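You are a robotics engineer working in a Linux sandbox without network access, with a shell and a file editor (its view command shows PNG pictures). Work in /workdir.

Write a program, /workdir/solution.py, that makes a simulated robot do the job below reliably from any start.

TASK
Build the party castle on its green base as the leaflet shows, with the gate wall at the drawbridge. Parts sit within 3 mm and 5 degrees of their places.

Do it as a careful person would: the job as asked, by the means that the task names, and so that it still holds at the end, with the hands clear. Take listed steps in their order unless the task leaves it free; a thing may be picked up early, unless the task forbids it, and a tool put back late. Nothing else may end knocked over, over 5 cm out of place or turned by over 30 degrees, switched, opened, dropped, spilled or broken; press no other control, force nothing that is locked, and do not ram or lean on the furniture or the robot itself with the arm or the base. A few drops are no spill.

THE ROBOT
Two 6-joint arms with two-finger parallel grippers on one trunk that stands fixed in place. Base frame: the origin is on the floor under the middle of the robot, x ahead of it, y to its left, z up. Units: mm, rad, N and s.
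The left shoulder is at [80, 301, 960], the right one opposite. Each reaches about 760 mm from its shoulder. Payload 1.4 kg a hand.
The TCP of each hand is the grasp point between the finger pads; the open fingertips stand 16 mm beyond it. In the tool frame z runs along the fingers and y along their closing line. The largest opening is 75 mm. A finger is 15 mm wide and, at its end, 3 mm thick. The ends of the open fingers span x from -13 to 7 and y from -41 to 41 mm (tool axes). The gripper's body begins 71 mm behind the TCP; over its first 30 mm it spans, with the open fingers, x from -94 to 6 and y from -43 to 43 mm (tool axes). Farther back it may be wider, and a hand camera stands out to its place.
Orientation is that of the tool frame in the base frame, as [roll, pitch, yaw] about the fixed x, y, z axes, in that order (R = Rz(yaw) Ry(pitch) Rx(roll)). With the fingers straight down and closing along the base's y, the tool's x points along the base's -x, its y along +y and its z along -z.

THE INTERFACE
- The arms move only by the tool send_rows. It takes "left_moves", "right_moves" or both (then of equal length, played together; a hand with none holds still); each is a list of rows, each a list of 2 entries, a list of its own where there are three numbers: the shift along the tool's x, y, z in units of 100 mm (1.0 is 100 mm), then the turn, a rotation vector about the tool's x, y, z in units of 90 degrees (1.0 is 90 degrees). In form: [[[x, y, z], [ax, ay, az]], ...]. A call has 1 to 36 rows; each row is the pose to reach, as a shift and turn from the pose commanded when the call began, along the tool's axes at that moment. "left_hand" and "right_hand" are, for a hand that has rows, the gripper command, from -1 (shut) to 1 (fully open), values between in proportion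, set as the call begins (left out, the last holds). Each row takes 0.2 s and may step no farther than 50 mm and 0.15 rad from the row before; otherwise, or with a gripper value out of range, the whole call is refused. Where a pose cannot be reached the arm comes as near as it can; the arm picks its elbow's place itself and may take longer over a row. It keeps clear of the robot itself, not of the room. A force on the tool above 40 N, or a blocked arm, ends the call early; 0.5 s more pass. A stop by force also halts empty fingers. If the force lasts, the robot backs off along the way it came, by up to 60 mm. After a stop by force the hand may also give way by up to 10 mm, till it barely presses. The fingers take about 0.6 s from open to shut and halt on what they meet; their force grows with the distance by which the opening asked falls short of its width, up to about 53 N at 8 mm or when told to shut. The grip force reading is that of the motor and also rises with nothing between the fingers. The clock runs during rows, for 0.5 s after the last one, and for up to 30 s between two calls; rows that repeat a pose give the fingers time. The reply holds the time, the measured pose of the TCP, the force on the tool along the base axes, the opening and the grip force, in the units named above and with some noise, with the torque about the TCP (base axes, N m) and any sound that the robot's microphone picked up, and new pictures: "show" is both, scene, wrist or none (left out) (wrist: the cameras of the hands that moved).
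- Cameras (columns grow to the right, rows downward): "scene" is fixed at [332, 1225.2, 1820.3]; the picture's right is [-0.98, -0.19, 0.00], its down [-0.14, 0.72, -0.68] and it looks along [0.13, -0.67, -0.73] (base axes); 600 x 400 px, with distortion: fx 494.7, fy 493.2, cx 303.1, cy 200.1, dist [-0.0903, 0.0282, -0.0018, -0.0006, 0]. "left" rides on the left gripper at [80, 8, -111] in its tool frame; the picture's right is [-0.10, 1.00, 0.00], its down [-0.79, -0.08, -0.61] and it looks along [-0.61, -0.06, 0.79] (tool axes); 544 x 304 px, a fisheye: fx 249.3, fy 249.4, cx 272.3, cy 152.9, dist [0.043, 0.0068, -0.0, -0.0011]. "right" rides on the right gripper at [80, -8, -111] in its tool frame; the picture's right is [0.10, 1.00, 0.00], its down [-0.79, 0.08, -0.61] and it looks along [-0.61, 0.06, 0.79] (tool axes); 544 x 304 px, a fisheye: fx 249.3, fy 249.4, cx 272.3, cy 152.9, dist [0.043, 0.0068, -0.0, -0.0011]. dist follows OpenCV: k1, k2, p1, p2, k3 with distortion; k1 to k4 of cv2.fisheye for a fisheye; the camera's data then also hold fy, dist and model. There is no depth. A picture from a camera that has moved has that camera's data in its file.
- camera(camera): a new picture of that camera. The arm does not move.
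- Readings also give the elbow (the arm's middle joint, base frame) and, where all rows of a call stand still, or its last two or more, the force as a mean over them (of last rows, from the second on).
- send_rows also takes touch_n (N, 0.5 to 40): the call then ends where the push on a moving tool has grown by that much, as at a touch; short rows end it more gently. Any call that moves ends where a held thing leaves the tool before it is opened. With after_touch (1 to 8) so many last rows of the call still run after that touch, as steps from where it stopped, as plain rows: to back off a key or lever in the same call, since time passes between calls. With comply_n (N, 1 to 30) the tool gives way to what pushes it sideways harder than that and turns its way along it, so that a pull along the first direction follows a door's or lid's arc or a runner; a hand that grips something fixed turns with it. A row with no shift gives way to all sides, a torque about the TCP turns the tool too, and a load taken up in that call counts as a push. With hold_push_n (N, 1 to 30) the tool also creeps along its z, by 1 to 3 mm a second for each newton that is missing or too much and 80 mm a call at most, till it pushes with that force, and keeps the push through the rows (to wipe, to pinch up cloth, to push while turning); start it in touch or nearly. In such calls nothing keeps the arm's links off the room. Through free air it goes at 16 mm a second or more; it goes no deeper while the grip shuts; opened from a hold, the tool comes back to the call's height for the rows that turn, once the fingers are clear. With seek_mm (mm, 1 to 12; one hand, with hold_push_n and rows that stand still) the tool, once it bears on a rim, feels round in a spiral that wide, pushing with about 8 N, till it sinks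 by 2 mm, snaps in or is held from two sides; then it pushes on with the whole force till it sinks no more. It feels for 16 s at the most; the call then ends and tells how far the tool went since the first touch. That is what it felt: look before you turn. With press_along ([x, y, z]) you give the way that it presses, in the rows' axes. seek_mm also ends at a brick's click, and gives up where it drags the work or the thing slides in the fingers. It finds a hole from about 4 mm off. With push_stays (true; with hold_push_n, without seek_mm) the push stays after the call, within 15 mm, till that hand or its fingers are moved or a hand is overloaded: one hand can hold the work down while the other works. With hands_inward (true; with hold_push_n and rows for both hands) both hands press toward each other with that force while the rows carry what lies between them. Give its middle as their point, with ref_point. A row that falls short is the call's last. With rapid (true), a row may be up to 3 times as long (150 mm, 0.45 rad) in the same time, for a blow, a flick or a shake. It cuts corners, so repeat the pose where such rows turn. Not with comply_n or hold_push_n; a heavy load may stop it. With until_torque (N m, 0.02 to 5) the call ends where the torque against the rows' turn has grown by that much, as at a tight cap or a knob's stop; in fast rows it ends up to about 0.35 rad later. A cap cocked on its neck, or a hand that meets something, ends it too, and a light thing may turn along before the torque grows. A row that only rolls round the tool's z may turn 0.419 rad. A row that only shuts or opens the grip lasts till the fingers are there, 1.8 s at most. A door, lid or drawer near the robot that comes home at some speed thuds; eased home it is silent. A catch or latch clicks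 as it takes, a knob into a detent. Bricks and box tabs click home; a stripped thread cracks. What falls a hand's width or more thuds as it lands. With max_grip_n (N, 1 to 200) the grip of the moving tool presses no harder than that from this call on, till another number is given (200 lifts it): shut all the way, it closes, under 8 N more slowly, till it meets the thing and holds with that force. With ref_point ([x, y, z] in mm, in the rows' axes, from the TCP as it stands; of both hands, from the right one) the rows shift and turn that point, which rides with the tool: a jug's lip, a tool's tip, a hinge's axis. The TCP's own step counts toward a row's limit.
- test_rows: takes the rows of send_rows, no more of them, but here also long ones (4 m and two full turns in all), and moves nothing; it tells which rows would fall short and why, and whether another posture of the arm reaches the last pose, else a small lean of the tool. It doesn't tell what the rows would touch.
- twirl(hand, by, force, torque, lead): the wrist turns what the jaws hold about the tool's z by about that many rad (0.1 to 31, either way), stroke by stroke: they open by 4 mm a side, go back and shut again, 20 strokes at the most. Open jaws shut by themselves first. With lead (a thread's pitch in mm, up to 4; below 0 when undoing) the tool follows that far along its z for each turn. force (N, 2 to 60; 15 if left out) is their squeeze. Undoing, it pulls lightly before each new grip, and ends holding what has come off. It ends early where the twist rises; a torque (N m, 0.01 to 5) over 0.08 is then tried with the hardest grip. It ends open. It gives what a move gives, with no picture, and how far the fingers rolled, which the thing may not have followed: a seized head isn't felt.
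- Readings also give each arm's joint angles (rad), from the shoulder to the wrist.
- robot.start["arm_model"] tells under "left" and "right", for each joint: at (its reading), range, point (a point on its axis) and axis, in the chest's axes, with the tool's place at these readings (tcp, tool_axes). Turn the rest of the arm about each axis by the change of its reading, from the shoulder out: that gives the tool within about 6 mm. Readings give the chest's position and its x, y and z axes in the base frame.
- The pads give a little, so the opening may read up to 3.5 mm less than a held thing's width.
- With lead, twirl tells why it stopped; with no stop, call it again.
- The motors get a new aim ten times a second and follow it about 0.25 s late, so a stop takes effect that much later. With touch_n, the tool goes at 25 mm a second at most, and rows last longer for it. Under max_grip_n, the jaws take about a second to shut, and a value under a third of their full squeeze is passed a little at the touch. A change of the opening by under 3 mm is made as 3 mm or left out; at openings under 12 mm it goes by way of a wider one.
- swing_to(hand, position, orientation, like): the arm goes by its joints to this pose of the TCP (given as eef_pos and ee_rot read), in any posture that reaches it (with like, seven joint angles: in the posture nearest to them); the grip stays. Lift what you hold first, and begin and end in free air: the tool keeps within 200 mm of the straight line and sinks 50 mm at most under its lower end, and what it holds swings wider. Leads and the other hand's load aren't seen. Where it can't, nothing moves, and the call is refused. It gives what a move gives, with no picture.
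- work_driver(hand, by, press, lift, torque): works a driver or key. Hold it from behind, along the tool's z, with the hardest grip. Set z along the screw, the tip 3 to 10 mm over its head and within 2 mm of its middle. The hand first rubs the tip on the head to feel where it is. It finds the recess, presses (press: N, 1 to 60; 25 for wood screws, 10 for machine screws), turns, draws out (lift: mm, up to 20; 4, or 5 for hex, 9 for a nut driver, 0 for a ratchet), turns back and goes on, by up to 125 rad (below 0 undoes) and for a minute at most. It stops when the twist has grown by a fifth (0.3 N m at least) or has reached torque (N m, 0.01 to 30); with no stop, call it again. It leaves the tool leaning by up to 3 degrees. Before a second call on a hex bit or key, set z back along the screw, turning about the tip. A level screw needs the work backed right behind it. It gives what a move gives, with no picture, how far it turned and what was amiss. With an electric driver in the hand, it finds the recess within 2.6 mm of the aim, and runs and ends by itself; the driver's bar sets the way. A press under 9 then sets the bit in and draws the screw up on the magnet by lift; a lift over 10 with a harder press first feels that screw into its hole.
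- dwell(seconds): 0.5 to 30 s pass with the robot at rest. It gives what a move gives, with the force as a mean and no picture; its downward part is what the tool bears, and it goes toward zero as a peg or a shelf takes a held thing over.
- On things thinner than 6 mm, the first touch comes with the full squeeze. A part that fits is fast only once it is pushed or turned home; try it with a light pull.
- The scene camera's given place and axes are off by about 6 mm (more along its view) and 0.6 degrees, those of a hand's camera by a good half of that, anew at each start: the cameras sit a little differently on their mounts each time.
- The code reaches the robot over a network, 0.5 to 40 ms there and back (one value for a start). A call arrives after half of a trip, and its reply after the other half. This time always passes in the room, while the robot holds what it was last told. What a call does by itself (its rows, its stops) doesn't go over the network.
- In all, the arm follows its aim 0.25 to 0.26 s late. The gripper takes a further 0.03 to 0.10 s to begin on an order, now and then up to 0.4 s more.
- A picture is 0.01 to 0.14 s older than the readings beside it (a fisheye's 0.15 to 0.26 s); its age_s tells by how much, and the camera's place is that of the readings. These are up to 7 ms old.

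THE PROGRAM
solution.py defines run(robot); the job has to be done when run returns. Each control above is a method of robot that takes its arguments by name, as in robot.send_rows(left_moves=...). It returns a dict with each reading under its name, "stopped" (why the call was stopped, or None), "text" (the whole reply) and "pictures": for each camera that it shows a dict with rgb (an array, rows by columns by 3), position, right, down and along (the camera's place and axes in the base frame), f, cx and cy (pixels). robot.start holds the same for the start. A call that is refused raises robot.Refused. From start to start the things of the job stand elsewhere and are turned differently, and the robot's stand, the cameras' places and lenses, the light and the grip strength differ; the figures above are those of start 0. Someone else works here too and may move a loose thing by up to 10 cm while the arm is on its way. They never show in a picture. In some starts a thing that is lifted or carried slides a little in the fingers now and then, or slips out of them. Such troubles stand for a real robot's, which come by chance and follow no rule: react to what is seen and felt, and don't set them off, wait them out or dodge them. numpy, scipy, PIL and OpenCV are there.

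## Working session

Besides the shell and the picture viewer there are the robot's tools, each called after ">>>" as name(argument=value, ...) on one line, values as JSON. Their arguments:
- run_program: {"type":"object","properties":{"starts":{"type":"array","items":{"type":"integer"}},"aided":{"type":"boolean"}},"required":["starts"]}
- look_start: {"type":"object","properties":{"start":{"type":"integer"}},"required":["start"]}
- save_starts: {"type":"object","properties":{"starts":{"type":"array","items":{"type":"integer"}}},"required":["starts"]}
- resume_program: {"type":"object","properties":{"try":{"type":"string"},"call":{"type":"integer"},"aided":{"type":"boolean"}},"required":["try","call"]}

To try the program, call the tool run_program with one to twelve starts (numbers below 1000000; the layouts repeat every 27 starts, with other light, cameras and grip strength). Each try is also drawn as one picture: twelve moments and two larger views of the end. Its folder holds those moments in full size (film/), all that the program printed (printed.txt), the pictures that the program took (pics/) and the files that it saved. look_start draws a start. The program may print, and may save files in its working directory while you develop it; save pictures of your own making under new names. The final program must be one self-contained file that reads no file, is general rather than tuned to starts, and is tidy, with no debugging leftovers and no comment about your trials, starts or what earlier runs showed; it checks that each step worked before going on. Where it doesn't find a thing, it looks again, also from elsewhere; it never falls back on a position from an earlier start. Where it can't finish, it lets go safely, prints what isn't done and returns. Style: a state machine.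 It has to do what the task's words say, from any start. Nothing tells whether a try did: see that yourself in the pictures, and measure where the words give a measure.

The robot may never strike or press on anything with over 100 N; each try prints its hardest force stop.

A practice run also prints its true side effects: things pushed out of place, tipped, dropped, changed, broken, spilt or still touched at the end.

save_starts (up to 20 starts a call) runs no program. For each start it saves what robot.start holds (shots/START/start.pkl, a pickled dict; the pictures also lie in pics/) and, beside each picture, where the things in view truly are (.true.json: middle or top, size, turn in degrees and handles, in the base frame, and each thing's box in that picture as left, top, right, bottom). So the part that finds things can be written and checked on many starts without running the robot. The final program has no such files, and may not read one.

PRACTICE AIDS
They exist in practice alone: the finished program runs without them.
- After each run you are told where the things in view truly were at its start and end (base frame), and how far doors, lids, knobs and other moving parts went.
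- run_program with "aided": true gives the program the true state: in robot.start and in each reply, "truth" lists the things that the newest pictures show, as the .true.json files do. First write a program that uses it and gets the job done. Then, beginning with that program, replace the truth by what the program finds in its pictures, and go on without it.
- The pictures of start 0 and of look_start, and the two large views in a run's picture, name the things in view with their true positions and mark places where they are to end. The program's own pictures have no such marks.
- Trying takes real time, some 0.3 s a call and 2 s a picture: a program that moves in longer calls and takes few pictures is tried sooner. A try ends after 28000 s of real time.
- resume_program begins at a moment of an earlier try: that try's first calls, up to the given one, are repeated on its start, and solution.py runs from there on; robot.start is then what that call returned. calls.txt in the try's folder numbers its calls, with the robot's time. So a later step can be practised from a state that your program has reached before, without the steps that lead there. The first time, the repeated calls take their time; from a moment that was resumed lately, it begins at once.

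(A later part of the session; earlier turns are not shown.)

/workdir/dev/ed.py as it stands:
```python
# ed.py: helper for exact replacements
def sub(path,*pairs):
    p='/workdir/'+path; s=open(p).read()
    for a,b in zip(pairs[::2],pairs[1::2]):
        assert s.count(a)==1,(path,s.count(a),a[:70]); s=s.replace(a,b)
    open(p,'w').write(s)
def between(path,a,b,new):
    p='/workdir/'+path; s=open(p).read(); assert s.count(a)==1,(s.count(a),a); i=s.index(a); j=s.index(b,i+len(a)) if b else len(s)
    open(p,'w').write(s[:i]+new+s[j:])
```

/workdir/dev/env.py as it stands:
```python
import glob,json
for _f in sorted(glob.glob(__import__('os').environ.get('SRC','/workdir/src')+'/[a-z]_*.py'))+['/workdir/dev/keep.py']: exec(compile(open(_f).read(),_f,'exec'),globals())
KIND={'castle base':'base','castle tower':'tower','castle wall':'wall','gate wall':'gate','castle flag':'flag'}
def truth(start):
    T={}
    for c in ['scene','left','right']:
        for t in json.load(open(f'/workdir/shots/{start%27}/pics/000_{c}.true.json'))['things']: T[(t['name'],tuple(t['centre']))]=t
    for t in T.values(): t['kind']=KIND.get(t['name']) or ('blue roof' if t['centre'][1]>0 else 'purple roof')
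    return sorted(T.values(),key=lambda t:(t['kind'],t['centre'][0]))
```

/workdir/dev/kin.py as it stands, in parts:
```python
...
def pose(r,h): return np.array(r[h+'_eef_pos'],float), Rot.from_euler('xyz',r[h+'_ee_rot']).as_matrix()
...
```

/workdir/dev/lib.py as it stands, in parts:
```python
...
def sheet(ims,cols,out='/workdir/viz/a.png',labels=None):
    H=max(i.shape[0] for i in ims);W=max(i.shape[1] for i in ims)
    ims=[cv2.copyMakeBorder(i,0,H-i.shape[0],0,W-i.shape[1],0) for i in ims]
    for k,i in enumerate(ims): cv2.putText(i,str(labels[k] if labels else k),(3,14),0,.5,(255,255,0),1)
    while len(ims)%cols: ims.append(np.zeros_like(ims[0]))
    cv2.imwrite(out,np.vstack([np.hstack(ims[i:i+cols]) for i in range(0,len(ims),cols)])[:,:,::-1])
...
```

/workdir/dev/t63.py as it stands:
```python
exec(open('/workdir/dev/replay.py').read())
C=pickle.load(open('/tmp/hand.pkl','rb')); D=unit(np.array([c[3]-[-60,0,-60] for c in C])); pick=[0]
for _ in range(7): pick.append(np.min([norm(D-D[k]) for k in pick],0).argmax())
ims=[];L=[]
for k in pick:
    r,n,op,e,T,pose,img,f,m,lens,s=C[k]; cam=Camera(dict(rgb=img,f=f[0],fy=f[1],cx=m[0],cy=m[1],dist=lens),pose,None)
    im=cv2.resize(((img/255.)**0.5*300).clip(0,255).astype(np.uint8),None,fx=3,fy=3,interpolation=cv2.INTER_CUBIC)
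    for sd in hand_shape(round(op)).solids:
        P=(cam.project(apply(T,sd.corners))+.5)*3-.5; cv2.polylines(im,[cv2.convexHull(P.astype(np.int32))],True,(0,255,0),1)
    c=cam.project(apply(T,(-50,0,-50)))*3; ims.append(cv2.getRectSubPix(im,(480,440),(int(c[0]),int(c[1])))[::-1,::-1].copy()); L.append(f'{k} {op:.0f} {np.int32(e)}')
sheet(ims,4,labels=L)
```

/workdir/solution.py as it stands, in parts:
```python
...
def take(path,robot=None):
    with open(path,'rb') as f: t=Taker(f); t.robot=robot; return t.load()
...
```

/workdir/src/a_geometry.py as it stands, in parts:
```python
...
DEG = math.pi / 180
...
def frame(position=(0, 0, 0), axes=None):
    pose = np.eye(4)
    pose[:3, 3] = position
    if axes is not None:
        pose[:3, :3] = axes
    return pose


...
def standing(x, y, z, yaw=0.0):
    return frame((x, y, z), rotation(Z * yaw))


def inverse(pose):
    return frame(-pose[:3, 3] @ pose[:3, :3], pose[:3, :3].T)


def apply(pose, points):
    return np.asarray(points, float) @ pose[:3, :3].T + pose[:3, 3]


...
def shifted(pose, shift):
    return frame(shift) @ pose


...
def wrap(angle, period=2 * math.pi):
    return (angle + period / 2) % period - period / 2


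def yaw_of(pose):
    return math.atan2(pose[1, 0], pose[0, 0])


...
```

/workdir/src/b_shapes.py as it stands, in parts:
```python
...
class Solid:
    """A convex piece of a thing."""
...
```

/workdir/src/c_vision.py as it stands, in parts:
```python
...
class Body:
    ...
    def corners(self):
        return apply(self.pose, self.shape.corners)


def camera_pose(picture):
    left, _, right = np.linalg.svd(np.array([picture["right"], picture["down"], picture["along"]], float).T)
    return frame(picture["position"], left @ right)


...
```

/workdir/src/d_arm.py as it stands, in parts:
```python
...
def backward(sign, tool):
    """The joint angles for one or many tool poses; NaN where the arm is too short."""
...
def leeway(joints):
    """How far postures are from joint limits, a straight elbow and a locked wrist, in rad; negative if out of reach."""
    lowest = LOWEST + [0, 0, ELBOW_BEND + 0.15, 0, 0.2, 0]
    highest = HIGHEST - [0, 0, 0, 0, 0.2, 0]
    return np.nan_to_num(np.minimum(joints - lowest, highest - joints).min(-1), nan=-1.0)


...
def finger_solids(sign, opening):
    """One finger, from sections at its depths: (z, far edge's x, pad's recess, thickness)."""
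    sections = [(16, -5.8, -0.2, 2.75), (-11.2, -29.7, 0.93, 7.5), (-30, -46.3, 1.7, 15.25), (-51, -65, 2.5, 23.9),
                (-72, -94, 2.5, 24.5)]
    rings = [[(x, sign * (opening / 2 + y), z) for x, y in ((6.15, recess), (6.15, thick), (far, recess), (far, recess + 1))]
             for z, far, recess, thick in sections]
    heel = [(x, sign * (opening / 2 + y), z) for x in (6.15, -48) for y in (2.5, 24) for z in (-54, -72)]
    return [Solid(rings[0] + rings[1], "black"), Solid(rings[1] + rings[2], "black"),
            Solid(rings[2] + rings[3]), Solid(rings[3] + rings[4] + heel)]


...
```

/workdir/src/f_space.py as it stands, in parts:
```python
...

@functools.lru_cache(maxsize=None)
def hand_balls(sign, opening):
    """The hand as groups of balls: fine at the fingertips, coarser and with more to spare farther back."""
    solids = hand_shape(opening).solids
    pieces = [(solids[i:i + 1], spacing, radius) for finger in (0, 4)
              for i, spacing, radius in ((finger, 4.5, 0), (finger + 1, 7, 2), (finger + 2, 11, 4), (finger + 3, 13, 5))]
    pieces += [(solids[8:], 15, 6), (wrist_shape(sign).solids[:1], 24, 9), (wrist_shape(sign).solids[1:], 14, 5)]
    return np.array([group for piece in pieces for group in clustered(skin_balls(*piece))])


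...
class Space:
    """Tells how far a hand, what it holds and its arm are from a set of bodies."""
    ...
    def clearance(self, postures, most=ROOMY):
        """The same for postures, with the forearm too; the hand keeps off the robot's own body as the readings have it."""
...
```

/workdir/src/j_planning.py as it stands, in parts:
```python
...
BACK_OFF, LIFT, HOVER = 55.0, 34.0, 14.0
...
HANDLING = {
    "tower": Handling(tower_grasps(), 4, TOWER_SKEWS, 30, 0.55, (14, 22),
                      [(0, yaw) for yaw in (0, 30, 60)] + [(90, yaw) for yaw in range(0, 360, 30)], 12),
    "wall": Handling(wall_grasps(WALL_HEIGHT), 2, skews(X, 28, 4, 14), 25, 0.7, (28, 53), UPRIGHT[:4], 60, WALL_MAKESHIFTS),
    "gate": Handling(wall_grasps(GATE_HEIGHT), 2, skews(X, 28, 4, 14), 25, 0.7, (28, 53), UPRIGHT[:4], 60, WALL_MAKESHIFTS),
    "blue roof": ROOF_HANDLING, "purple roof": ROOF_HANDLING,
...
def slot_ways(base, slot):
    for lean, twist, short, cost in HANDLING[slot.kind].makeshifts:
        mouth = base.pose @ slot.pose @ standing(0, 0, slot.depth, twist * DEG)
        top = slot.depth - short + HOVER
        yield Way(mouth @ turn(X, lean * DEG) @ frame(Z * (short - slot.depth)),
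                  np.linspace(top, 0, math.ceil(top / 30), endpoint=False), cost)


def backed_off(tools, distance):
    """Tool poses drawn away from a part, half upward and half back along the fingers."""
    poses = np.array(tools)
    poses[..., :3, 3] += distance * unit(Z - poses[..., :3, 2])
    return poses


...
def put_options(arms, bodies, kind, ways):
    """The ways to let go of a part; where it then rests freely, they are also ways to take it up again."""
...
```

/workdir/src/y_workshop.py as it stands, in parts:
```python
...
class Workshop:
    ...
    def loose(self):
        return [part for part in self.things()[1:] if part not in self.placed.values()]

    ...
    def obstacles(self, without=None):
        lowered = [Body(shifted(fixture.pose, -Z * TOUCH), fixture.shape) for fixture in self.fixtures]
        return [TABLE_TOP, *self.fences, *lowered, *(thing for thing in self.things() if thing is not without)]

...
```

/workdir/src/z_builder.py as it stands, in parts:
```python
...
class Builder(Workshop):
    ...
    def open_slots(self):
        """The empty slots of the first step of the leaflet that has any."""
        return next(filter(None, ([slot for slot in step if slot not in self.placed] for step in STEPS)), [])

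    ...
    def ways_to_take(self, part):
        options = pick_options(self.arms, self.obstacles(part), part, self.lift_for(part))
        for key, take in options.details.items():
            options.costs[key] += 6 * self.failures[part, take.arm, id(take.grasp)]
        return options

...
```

View /workdir/viz/a.png

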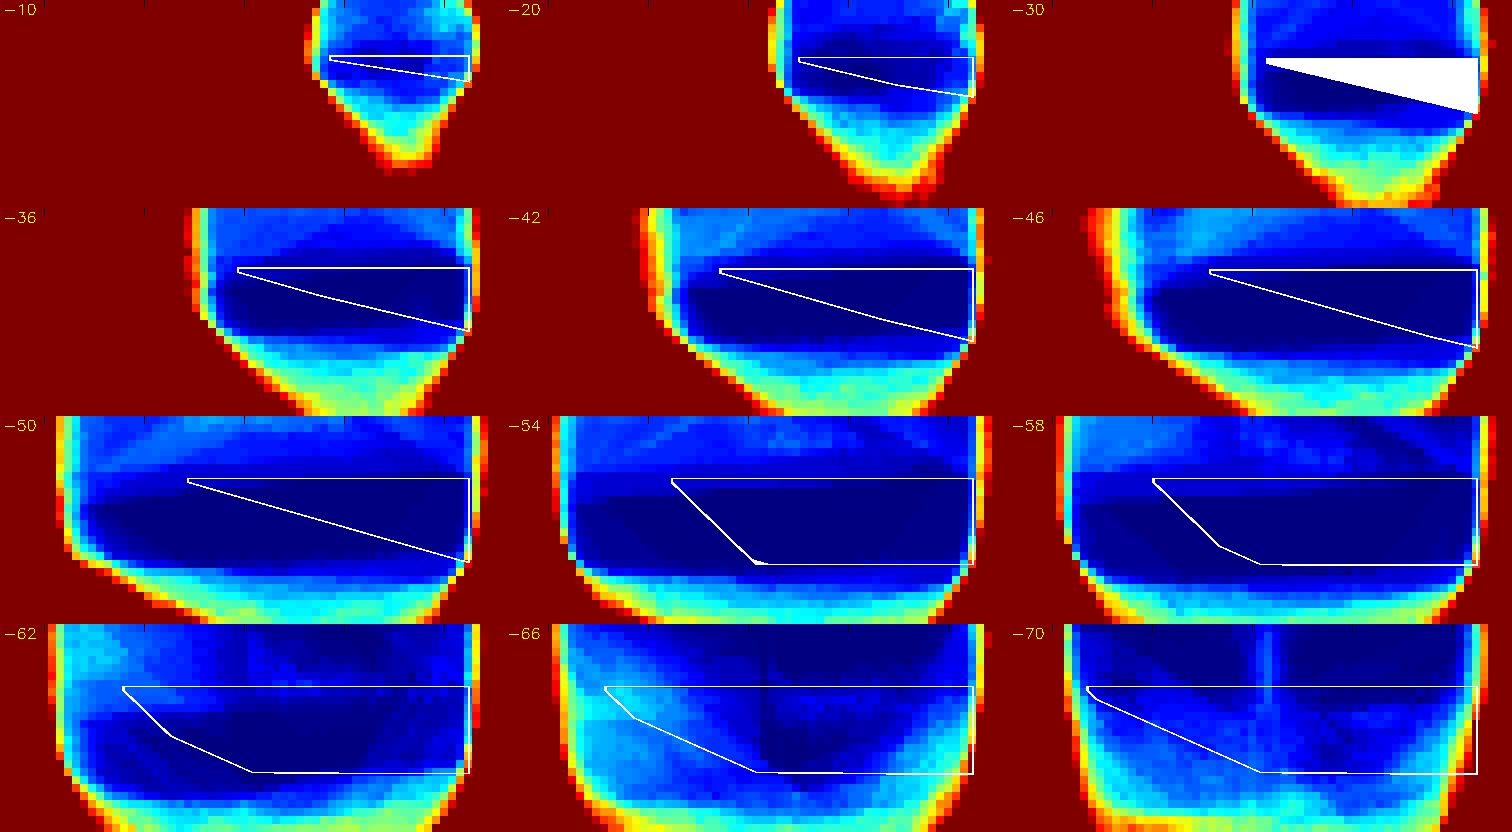

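```bash
cd /workdir && grep -l "TRULY MOVED" runs/03*/log.txt | while read f; do echo $f; grep -E "TRULY MOVED|  -> " $f | grep -B1 "TRULY" | grep -v '^--' | sed 's/  */ /g' | cut -c1-150 | head -6; done; cat dev/t44.py
```

```text
runs/031_start87/log.txt
 134 251 -> front left tower [466 318 794] left pinch [ 0. 0. 72.] tilt 23 in part 23 skew 0 open 70.0 rest None cpu 1
 165 299 TRULY MOVED castle flag [582. 251. 769.]
 176 306 -> front right tower [387 538 752] left pinch [ 0. 0. 72.] tilt 38 in part 52 skew 0 open 70.0 rest None cpu 1
 183 324 TRULY MOVED castle tower [330. 569. 790.]
 185 326 TRULY MOVED castle tower [330. 551. 789.]
 187 330 TRULY MOVED castle tower [319. 576. 775.]
runs/031_start89/log.txt
 98 197 -> front left tower [344 305 794] left pinch [ 0. 0. 72.] tilt 22 in part 23 skew 0 open 70.0 rest None cpu 3
 117 253 TRULY MOVED castle flag [473. 213. 769.]
 701 1081 -> back left roof [268 317 766] left pinch [0. 0. 9.85] tilt 15 in part 15 skew 0 open 75.0 rest None cpu 0
 708 1094 TRULY MOVED tower roof [357. 287. 766.]
runs/034_start141/log.txt
 607 948 -> back right roof [ 535 -338 767] right pinch [0. 0. 9.85] tilt 15 in part 15 skew 0 open 75.0 rest None cpu 1
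 614 961 TRULY MOVED tower roof [ 430. -338. 766.]
runs/034_start152/log.txt
 381 604 -> back wall [ 561 -109 770] left pinch [ 0. 0. 36.] tilt 45 in part 45 skew 0 open 32.0 rest None cpu 3
 431 672 TRULY MOVED castle wall [577. 125. 779.]
 432 672 -> right wall [621 -91 770] right pinch [14. 0. 36.] tilt 42 in part 38 skew 20 open 50.0 rest None cpu 2
 458 722 TRULY MOVED tower roof [ 408. -240. 765.]
 458 722 TRULY MOVED tower roof [ 600. -287. 766.]
runs/034_start156/log.txt
 753 1111 -> back right roof [ 601 -359 761] right pinch [ 0. 0. 10.91] tilt 43 in part 52 skew 0 open 75.0 rest None cpu 0
 760 1124 TRULY MOVED tower roof [ 623. -260. 757.]
runs/034_start161/log.txt
 99 200 -> back right tower [581 407 779] left pinch [ 0. 0. 84.] tilt 20 in part 75 skew 0 open 70.0 rest None cpu 6
 103 236 TRULY MOVED castle flag [473. 313. 769.]
runs/037_start163/log.txt
 360 589 -> back wall [ 562 -150 771] right pinch [ 0. 0. 49.] tilt 53 in part 52 skew 0 open 32.0 rest None cpu 4
 407 653 TRULY MOVED castle wall [584. 62. 779.]
exec(open('/workdir/dev/env.py').read())
N=int(sys.argv[2]) if len(sys.argv)>2 else 4
for s in eval(sys.argv[1]):
    b=take(f'cks/{s}.pkl'); out=[]; t=time.time()
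    for a in b.arms: a.read=a.aim=a.parked.copy()
    if s==6 and b.missing(): b.parts.append(Thing('tower',standing(323,590,730,53*DEG)))
    b.fences.append(Body(frame(X*(min(q.corners[:,0].min() for q in [b.base,*b.fixtures])-330)),ASIDE.shape))
    c0=cheapest; seen=[]
    for step in range(30):
        if len(b.placed)>=N: break
        b.take=None; keep(b,'viz/tmp.pkl'); last=take('viz/tmp.pkl'); r=b.choose()
        if r!=b.approach: out.append('STUCK'); keep(take(f'cks/{s}.pkl') if 0 else last,'viz/stuck.pkl'); break
        k=b.take; T=k.pose@k.tool; p=b.part; lying=lean_of(p.pose)>.5
        pk=b.ways_to_take(p); key=[q for q,v in pk.details.items() if v.grasp is k.grasp and v.arm is k.arm][0]
        tag=f"{p.kind[0].upper()}{k.arm.side[0].upper()}{pk.costs[key]:.0f}"
        if lying or b.rest is not None or k.skew: tag+=f"({'lie' if lying else ''}{np.int32(p.centre[:2])} ax{math.atan2(p.pose[1,2],p.pose[0,2])/DEG*lying:.0f} h{k.grasp.pinch[2]:.0f} t{math.acos(-T[2,2])/DEG:.0f}/{math.acos(-k.grasp.tool[2,2])/DEG:.0f} s{k.skew/DEG:.0f})"
        if b.rest is None: p.pose=b.base.pose@b.slot.pose; p.stance=b.slot.pose; b.placed[b.slot]=p
        else: p.pose=b.rest; tag+='>'
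        out.append(tag)
    print(s,' '.join(o for o in out if len(o)>3),'%.0fs'%(time.time()-t),flush=True)
```

```bash
cd /workdir && rm -rf old/src_037 && cp -r src old/src_037 && cat > /tmp/e.py <<'EOF'
exec(open('dev/ed.py').read())
between('src/d_arm.py','''    sections = [(16, -5.8''','''@functools.lru_cache(maxsize=None)
def hand_shape''','''    sections = [(16, -5.8, -0.2, 2.75), (-11.2, -29.7, 0.93, 7.5), (-30, -46.3, 1.7, 15.25), (-44, -67, 2.2, 20.5),
                (-50, -93, 2.5, 23.5), (-72, -93, 2.5, 24)]
    rings = [[(x, sign * (opening / 2 + y), z) for x in (6.15, far) for y in (recess, thick)] for z, far, recess, thick in sections]
    return [Solid(rings[0] + rings[1], "black"), Solid(rings[1] + rings[2], "black"),
            Solid(rings[2] + rings[3]), Solid(rings[3] + rings[4] + rings[5])]


''')
sub('src/f_space.py','((finger, 4.5, 0), (finger + 1, 7, 2), (finger + 2, 11, 4), (finger + 3, 13, 5))','((finger, 4.5, 0), (finger + 1, 7, 1.5), (finger + 2, 10, 3), (finger + 3, 13, 4))')
EOF
python3 /tmp/e.py && python3 dev/t63.py && ls cks | head -40 | tr '\n' ' '; (SRC=old/src_037 timeout 560 python3 dev/t44.py "range(27)" 16 > /tmp/plan_old.txt 2>&1 &) ; timeout 560 python3 dev/t44.py "range(27)" 16 > /tmp/plan_new.txt 2>&1; wc -l /tmp/plan_*.txt
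```

```text
0.pkl 12.pkl 14.pkl 15.pkl 17.pkl 18.pkl 2.pkl 20.pkl 21.pkl 25.pkl 26.pkl 3.pkl 4.pkl 5.pkl 6.pkl 7.pkl 8.pkl   8 /tmp/plan_new.txt
  0 /tmp/plan_old.txt
  8 total
```

View /workdir/viz/a.png

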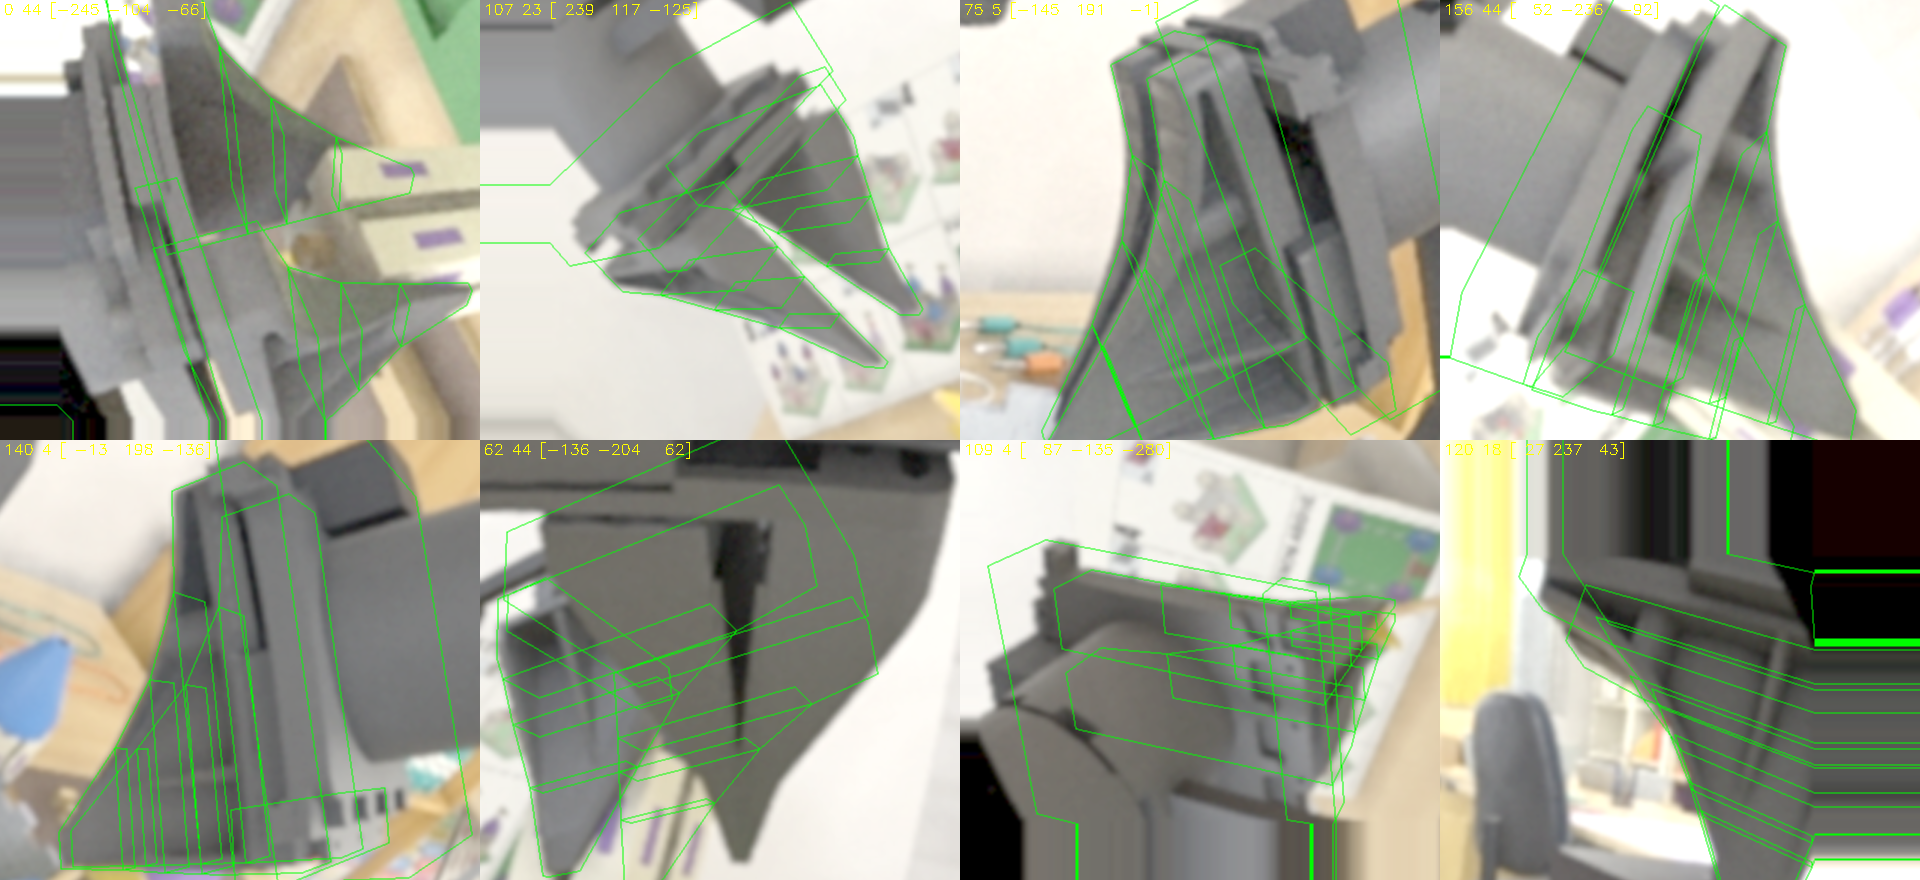

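```bash
cd /workdir && pkill -f t44.py; sed -i "s#viz/tmp.pkl#'+f'/tmp/tmp{os.getpid()}.pkl'+'#g" dev/t44.py && for d in runs/033_* runs/037_*; do s=${d##*start}; l=$((s%27)); f=$(ls $d/ck_*.pkl | sort -t_ -k3 -n | head -1); [ -f cks/$l.pkl ] || cp $f cks/$l.pkl; done; L="[$(ls cks | sed 's/.pkl//' | sort -n | tr '\n' ',')]"; echo $L; (OMP_NUM_THREADS=1 SRC=old/src_037 timeout 570 python3 dev/t44.py "$L" 16 > /tmp/plan_old.txt 2>&1 &) ; OMP_NUM_THREADS=1 timeout 570 python3 dev/t44.py "$L" 16 > /tmp/plan_new.txt 2>&1; wc -l /tmp/plan_*.txt
```

```text
[0,1,2,3,4,5,6,7,8,12,14,15,17,18,20,21,25,26,]
  11 /tmp/plan_new.txt
  11 /tmp/plan_old.txt
  22 total
```

```bash
cd /workdir && paste -d'\n' /tmp/plan_old.txt /tmp/plan_new.txt | sed -E 's/\((lie)?\[[^)]*\)/(\1)/g' | cut -c1-200
```

```text
0 TL6(lie)> TL0(lie) FR3() FL1() 46s
0 TL5(lie)> TL3(lie) STUCK 42s
1 WR9() FL2() FR5() FL2() 36s
1 WR7() FL2() FR5() FL2() 38s
2 FL1() 51s
2 BL11 FL1() 51s
3  50s
3  50s
4 FR2() FL1() 43s
4 WL2() STUCK 38s
5 WR1() FR3() FL1() 38s
5 WR1() FR3() FL1() 39s
6 TL0(lie) TL1(lie)> TL1(lie) WR1() WL14() FR3() FL1() FL2() 45s
6 TL0(lie) TL1(lie)> TL1(lie) WR1() WL14() FR3() FL1() FL2() 45s
7 WR1() FL1() FR4() 43s
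7 WR1() WL3() FL1() FR3() 42s
8 TL0(lie)> TL0(lie) 59s
8 TL0(lie)> TL0(lie) 60s
12 TL0(lie)> TL0(lie)> FL1() FL1() 66s
12 TL0(lie)> TL0(lie)> FL1() FL1() 69s
14 TL1(lie)> TL0(lie)> FR1() FL2() FL2() FR2() 48s
14 TL1(lie)> TL0(lie)> WL2() FR1() FL2() FL4() FR2() 49s
```

```bash
cd /workdir && cat > dev/t65.py <<'EOF'
exec(open('/workdir/dev/env.py').read())
b=take('viz/stuck.pkl'); slots=b.open_slots(); print([s.name for s in slots],'base',np.int32(b.base.pose[:3,3]),yaw_of(b.base.pose)/DEG)
def show(o):
    return [[(tuple(np.int32(o.handling.grasps[g].pinch[[0,2]])),round(math.degrees(math.atan2(*(o.handling.tools[g][[0,2],2]*[1,-1])))),round(o.costs[s,g])) for g in np.argsort(o.costs[s])[:40] if np.isfinite(o.costs[s,g])] for s in (0,1)]
def brief(o): return str([(len(x),x[:9]) for x in show(o)]).replace('np.int32','').replace(' ','').replace('(','').replace('),',' ').replace(')','')
for p in b.loose():
    if p.kind in [s.kind for s in slots]: print('pick',p.kind,np.int32(p.centre),round(yaw_of(p.pose)/DEG),brief(b.ways_to_take(p)))
for s in slots: print('put',s.name,brief(put_options(b.arms,b.obstacles(),s.kind,slot_ways(b.base,s))))
EOF
python3 dev/t65.py; SRC=old/src_037 python3 dev/t65.py; python3 dev/t44.py [0] 16 | cut -c1-50;  python3 dev/t65.py; SRC=old/src_037 python3 dev/t65.py
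```

```text
['back right roof'] base [494  57 748] -89.58914367631368
pick purple roof [ 665 -393  757] 8 [0,[] 0,[]]
put back right roof [6,[0 10 38,0 0 10 45,1 0 10 53,1 0 10 60,2 0 10 68,2 0 9 75,3] 13,[0 10 60,0 0 10 53,0 0 10 45,0 0 10 38,0 0 10 68,0 0 10 30,0 0 9 75,1 0 10 -38,1 0 10 -45,1]]
['back right roof'] base [494  57 748] -89.58914367631368
pick purple roof [ 665 -393  757] 8 [0,[] 3,[0 10 45,2 0 10 -38,5 0 10 38,7]]
put back right roof [6,[0 10 38,0 0 10 60,1 0 10 53,1 0 10 45,1 0 10 68,2 0 9 75,3] 14,[0 10 60,0 0 10 53,0 0 10 38,0 0 10 45,0 0 10 68,0 0 10 30,0 0 9 75,1 0 10 -38,1 0 10 -45,1]]
0 TL5(lie[501 633] ax102 h28 t12/90 s12)> TL3(lie[
['front left roof'] base [487 100 748] -90.01137264600816
pick purple roof [ 668 -349  757] -123 [0,[] 0,[]]
put front left roof [21,[0 10 -38,0 0 10 -53,0 0 10 -45,0 0 9 15,0 0 10 53,0 0 10 45,0 0 10 38,0 0 10 60,0 0 10 30,0] 9,[0 10 53,0 0 10 60,0 0 10 68,0 0 10 45,0 0 9 75,1 0 10 38,1 0 9 82,1 0 8 90,2 0 9 98,4]]
['front left roof'] base [487 100 748] -90.01137264600816
pick purple roof [ 668 -349  757] -123 [0,[] 2,[0 10 45,2 0 10 38,23]]
put front left roof [21,[0 10 -38,0 0 10 -53,0 0 10 -45,0 0 9 15,0 0 10 53,0 0 10 45,0 0 10 38,0 0 10 60,0 0 10 30,0] 9,[0 10 53,0 0 10 60,0 0 10 45,0 0 10 68,0 0 9 75,1 0 10 38,1 0 9 82,2 0 8 90,2 0 9 98,4]]
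```

```bash
cd /workdir && cat > dev/t66.py <<'EOF'
exec(open('/workdir/dev/env.py').read())
b=take('viz/stuck.pkl'); slots=b.open_slots(); p=[p for p in b.loose() if p.kind in [s.kind for s in slots]][0]; H=HANDLING[p.kind]; a=b.arms[1]
print([(f.kind,np.int32(f.pose[:3,3]),round(yaw_of(f.pose)/DEG)) for f in b.fixtures],[np.int32([f.corners.min(0),f.corners.max(0)]).tolist() for f in b.fences])
R=[]
for g,t in enumerate(H.tools):
    for k,s in enumerate(H.symmetries):
        T=p.pose@s@t; Ts=np.array([T,backed_off(T,55),shifted(T,Z*LIFT)]); q=a.calibration.backward(Ts); lw=a.calibration.leeway(q).min()
        if lw>-0.02:
            c=[(Space(a,[o],75).clearance(q,12).round(1),getattr(o,'kind','fence')) for o in b.obstacles()]; w=min(c,key=lambda x:x[0].min())
            R.append((w[0].min(),w,round(math.acos(-T[2,2])/DEG),round(math.atan2(T[1,2],T[0,2])/DEG),round(lw,2)))
for r in sorted(R,key=lambda r:-r[0])[:8]: print(r[1:])
EOF
python3 dev/t66.py
```

```text
[('leaflet', array([694, 480, 732], dtype=int32), -14), ('rack', array([ 468, -210,  730], dtype=int32), 0), ('stand', array([467, 410, 731], dtype=int32), 0)] [[[560, -1500, 600], [1500, -401, 1500]], [[-501, 690, 600], [248, 1500, 1090]]]
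((array([-7. ,  8.7, -7. ]), 'fence'), 45, -48, np.float64(0.41))
((array([-7.6, 12. , 12. ]), 'fence'), 53, -63, np.float64(0.06))
((array([-7.6, 12. , 12. ]), 'fence'), 53, -48, np.float64(0.58))
((array([-7.7, 12. , 12. ]), 'fence'), 53, -33, np.float64(0.78))
((array([-11.2,  -3.7, -11.2]), 'fence'), 53, -18, np.float64(0.96))
((array([-13.1, -11.8, -13.1]), 'fence'), 53, -3, np.float64(0.97))
((array([-13.3,  12. ,  12. ]), 'fence'), 45, -63, np.float64(0.04))
((array([-13.3,  -1.8, -13.3]), 'fence'), 45, -33, np.float64(0.66))
```

```bash
cd /workdir; python3 - <<'EOF'
import cv2,numpy as np
ims=[cv2.imread(f'/workdir/shots/{k}/pics/000_scene.png') for k in range(27)]
ims=[cv2.resize(i[0:260,120:600],None,fx=0.8,fy=0.8,interpolation=cv2.INTER_AREA) for i in ims]
for k,i in enumerate(ims): cv2.putText(i,str(k),(3,14),0,.6,(0,255,255),2)
ims+= [ims[0]*0]*3
cv2.imwrite('/workdir/viz/a.png',np.vstack([np.hstack(ims[r*5:r*5+5]) for r in range(6)]))
EOF
```

```text
(no output)
```

View /workdir/viz/a.png

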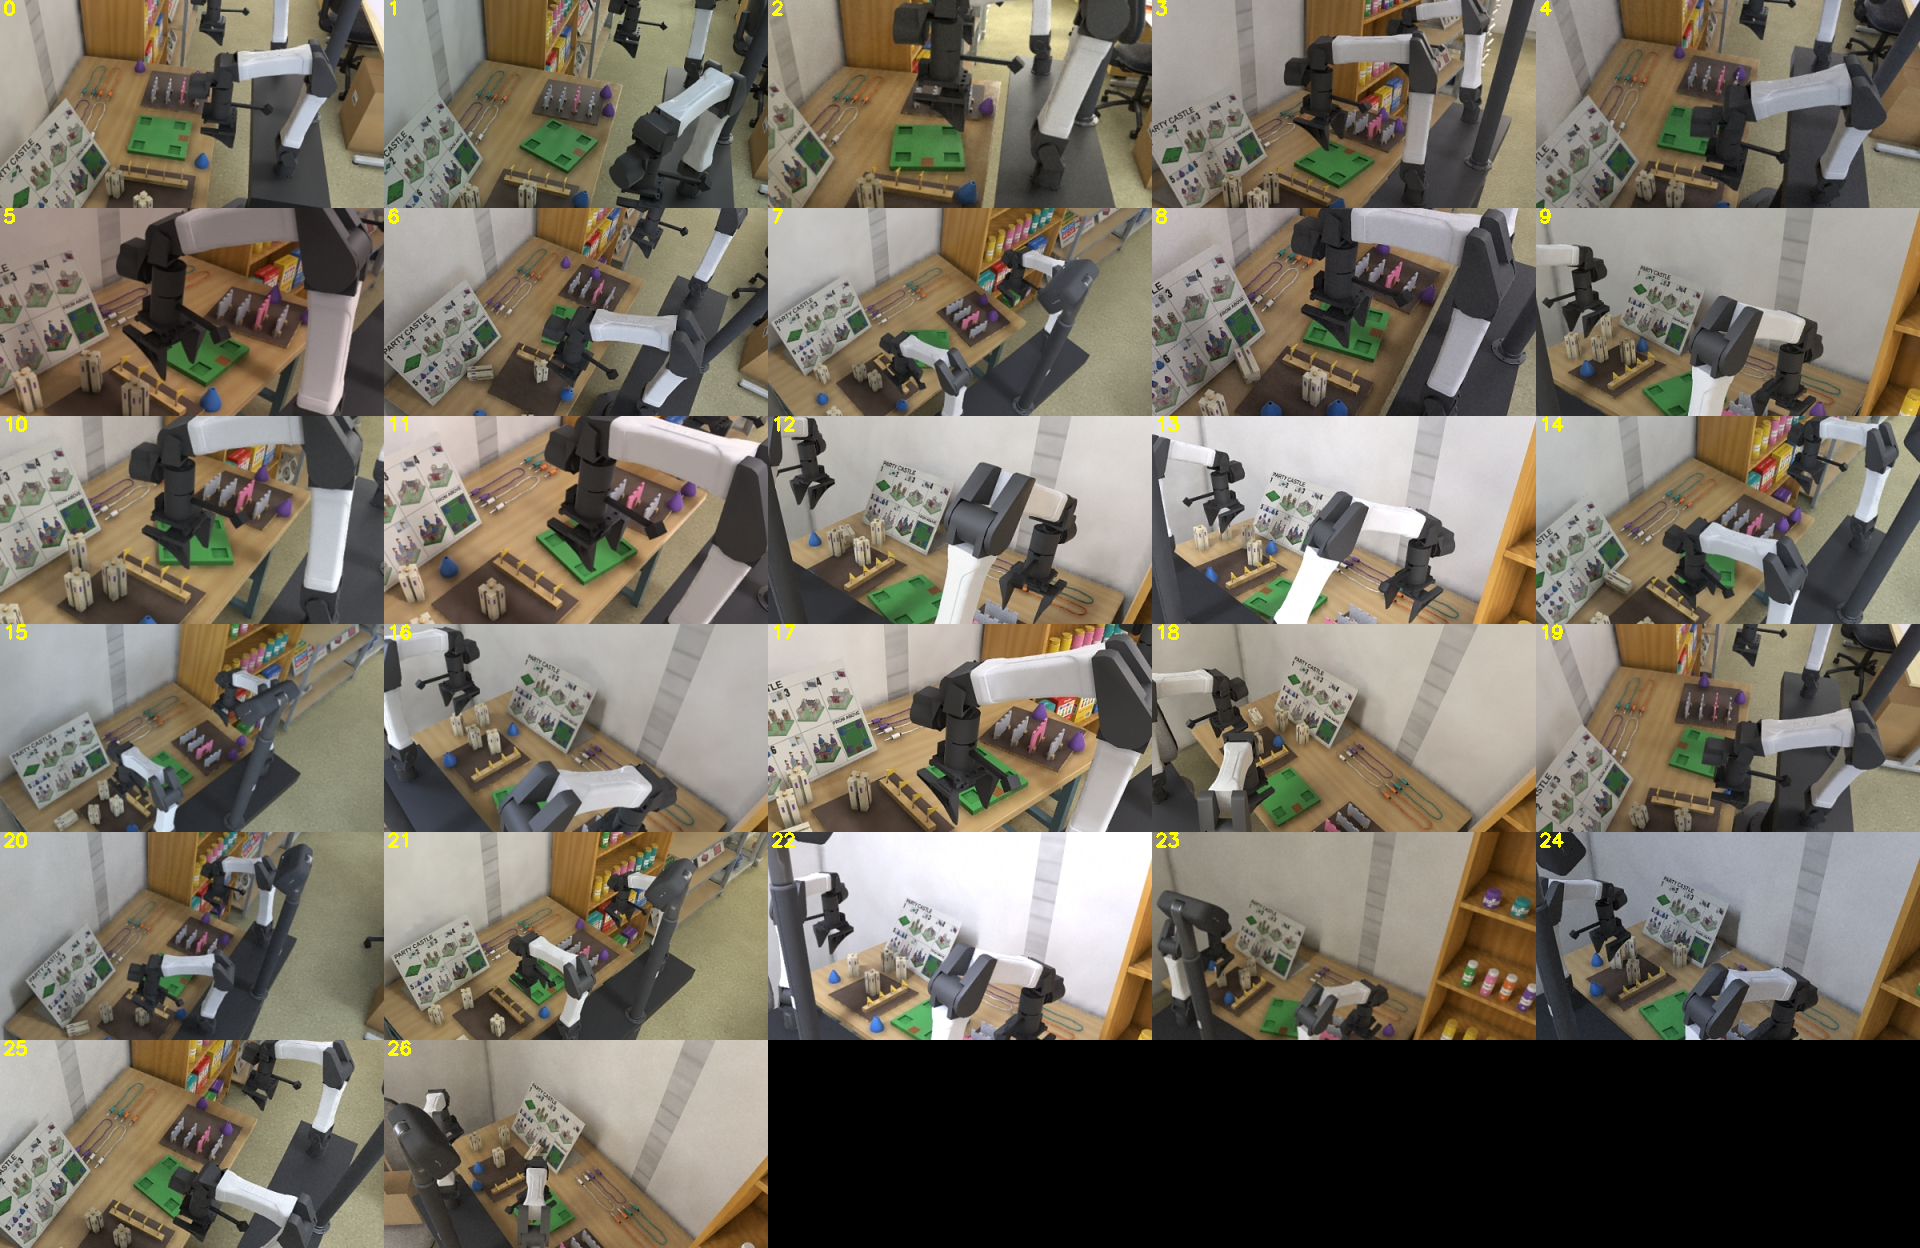

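```bash
cd /workdir && cat > dev/t67.py <<'EOF'
exec(open('/workdir/dev/env.py').read())
ims=[]
for k in (0,21,22,9):
    d=json.load(open(f'shots/{k}/pics/000_scene.json')); im=cv2.resize(cv2.imread(f'shots/{k}/pics/000_scene.png'),None,fx=1.6,fy=1.6)[:,:,::-1].copy()
    W=[t for t in truth(k) if t['kind'] in('wall','gate')]; c=np.mean([t['centre'] for t in W],0); yaw=wrap(W[0]['yaw']+90,180)*DEG
    R=standing(c[0],c[1],730,yaw)@frame((0,-55,0)); C=camera_pose(d); K=np.array([[d['f'],0,d['cx']],[0,d['fy'],d['cy']],[0,0,1]])
    def pr(P): L=apply(inverse(C)@R,P); return np.int32(cv2.projectPoints(L,np.zeros(3),np.zeros(3),K,np.array(d['dist']))[0][:,0]*1.6)
    for (x,y),col in zip(eval(sys.argv[1]),[(255,0,0),(0,255,0),(0,0,255),(255,0,255)]):
        cv2.polylines(im,[pr(np.array([(x,y,z) for z in range(-300,500,50)],float))],False,col,1)
    cv2.polylines(im,[pr(np.array([(x,y,0) for x,y in [(-170,-230),(450,-230),(450,100)]],float))],False,(255,255,0),1)
    print(k,np.int32(R[:2,3]),round(yaw/DEG)); ims.append(im[:480])
sheet(ims,2)
EOF
python3 dev/t67.py "[(150,-300),(150,-400),(150,-500),(250,-400)]"
```

```text
0 [ 480 -210] 0
21 [ 430 -210] 0
22 [ 478 -197] 3
9 [ 470 -248] 1
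```

View /workdir/viz/a.png

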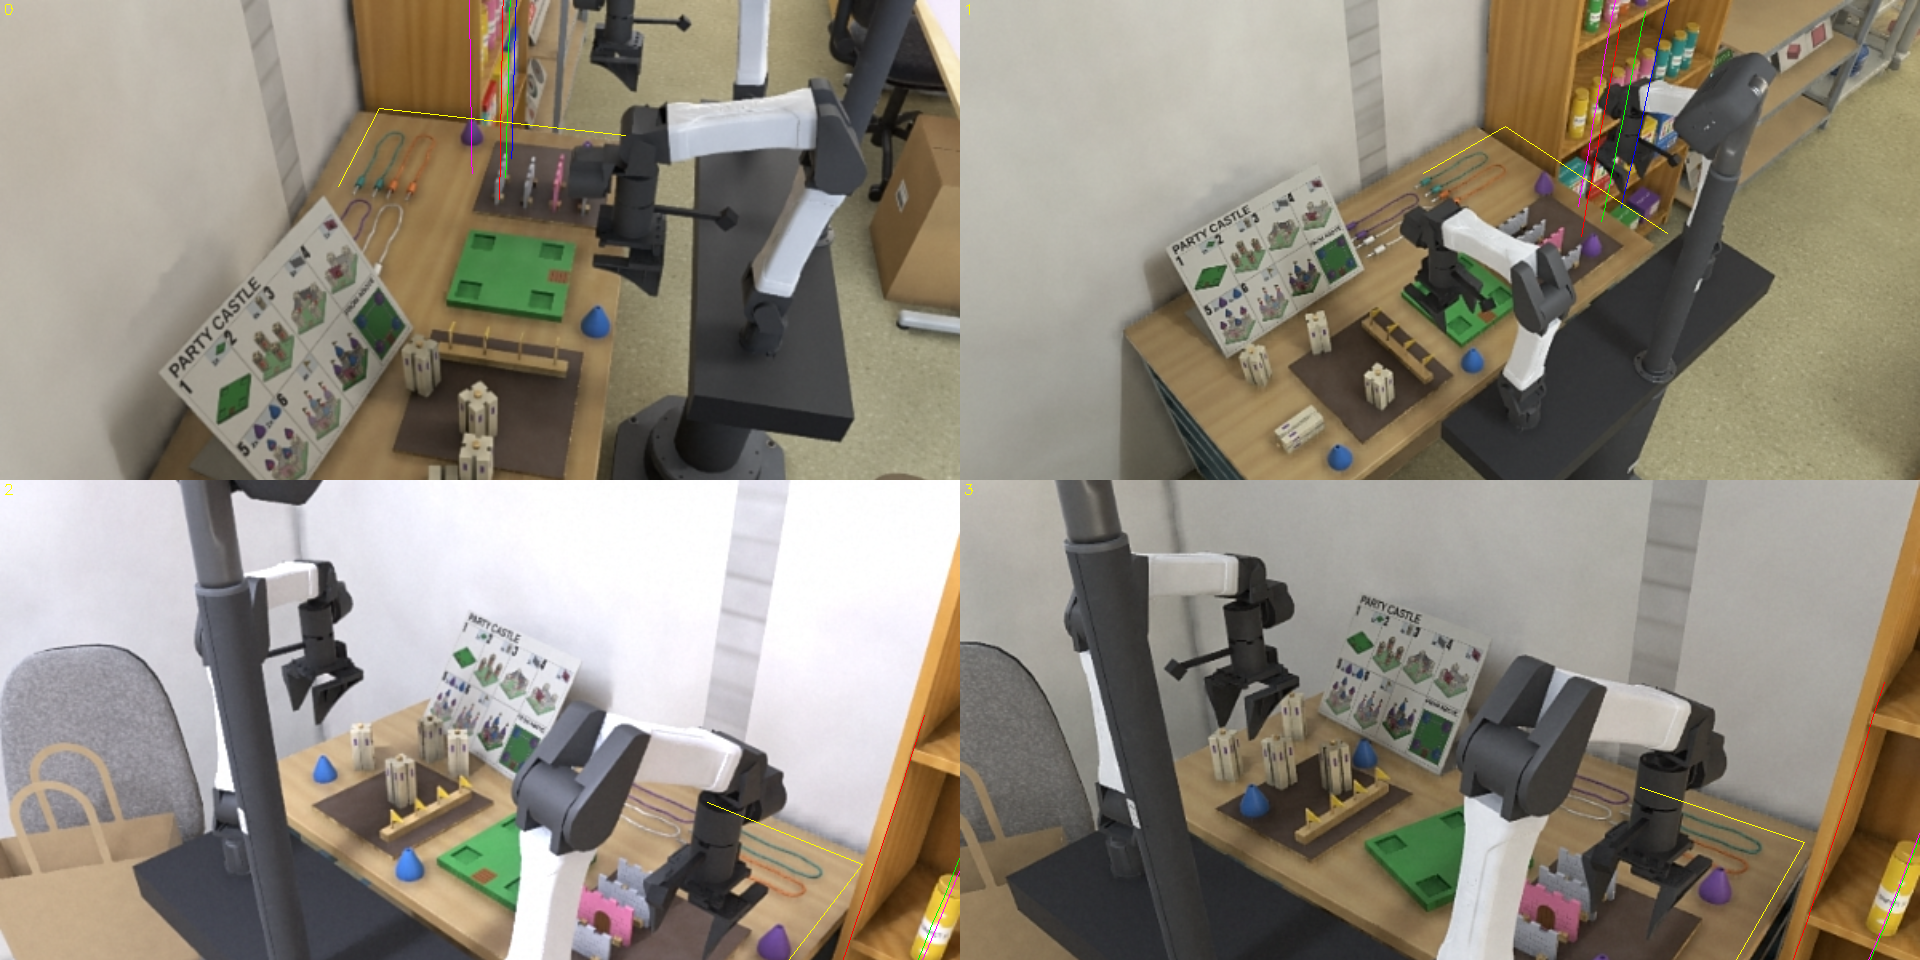

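```bash
cd /workdir && sed -i 's/ims.append(im\[:480\])/q=pr(np.array([(205.,-250,100)]))[0]; ims.append(cv2.resize(cv2.getRectSubPix(im,(160,220),(int(q[0]),int(q[1]))),None,fx=2.4,fy=2.4,interpolation=cv2.INTER_CUBIC))/; s/sheet(ims,2)/sheet(ims,4)/' dev/t67.py && python3 dev/t67.py "[(200,-240),(200,-270),(230,-240),(230,-270)]"
```

```text
0 [ 480 -210] 0
21 [ 430 -210] 0
22 [ 478 -197] 3
9 [ 470 -248] 1
```

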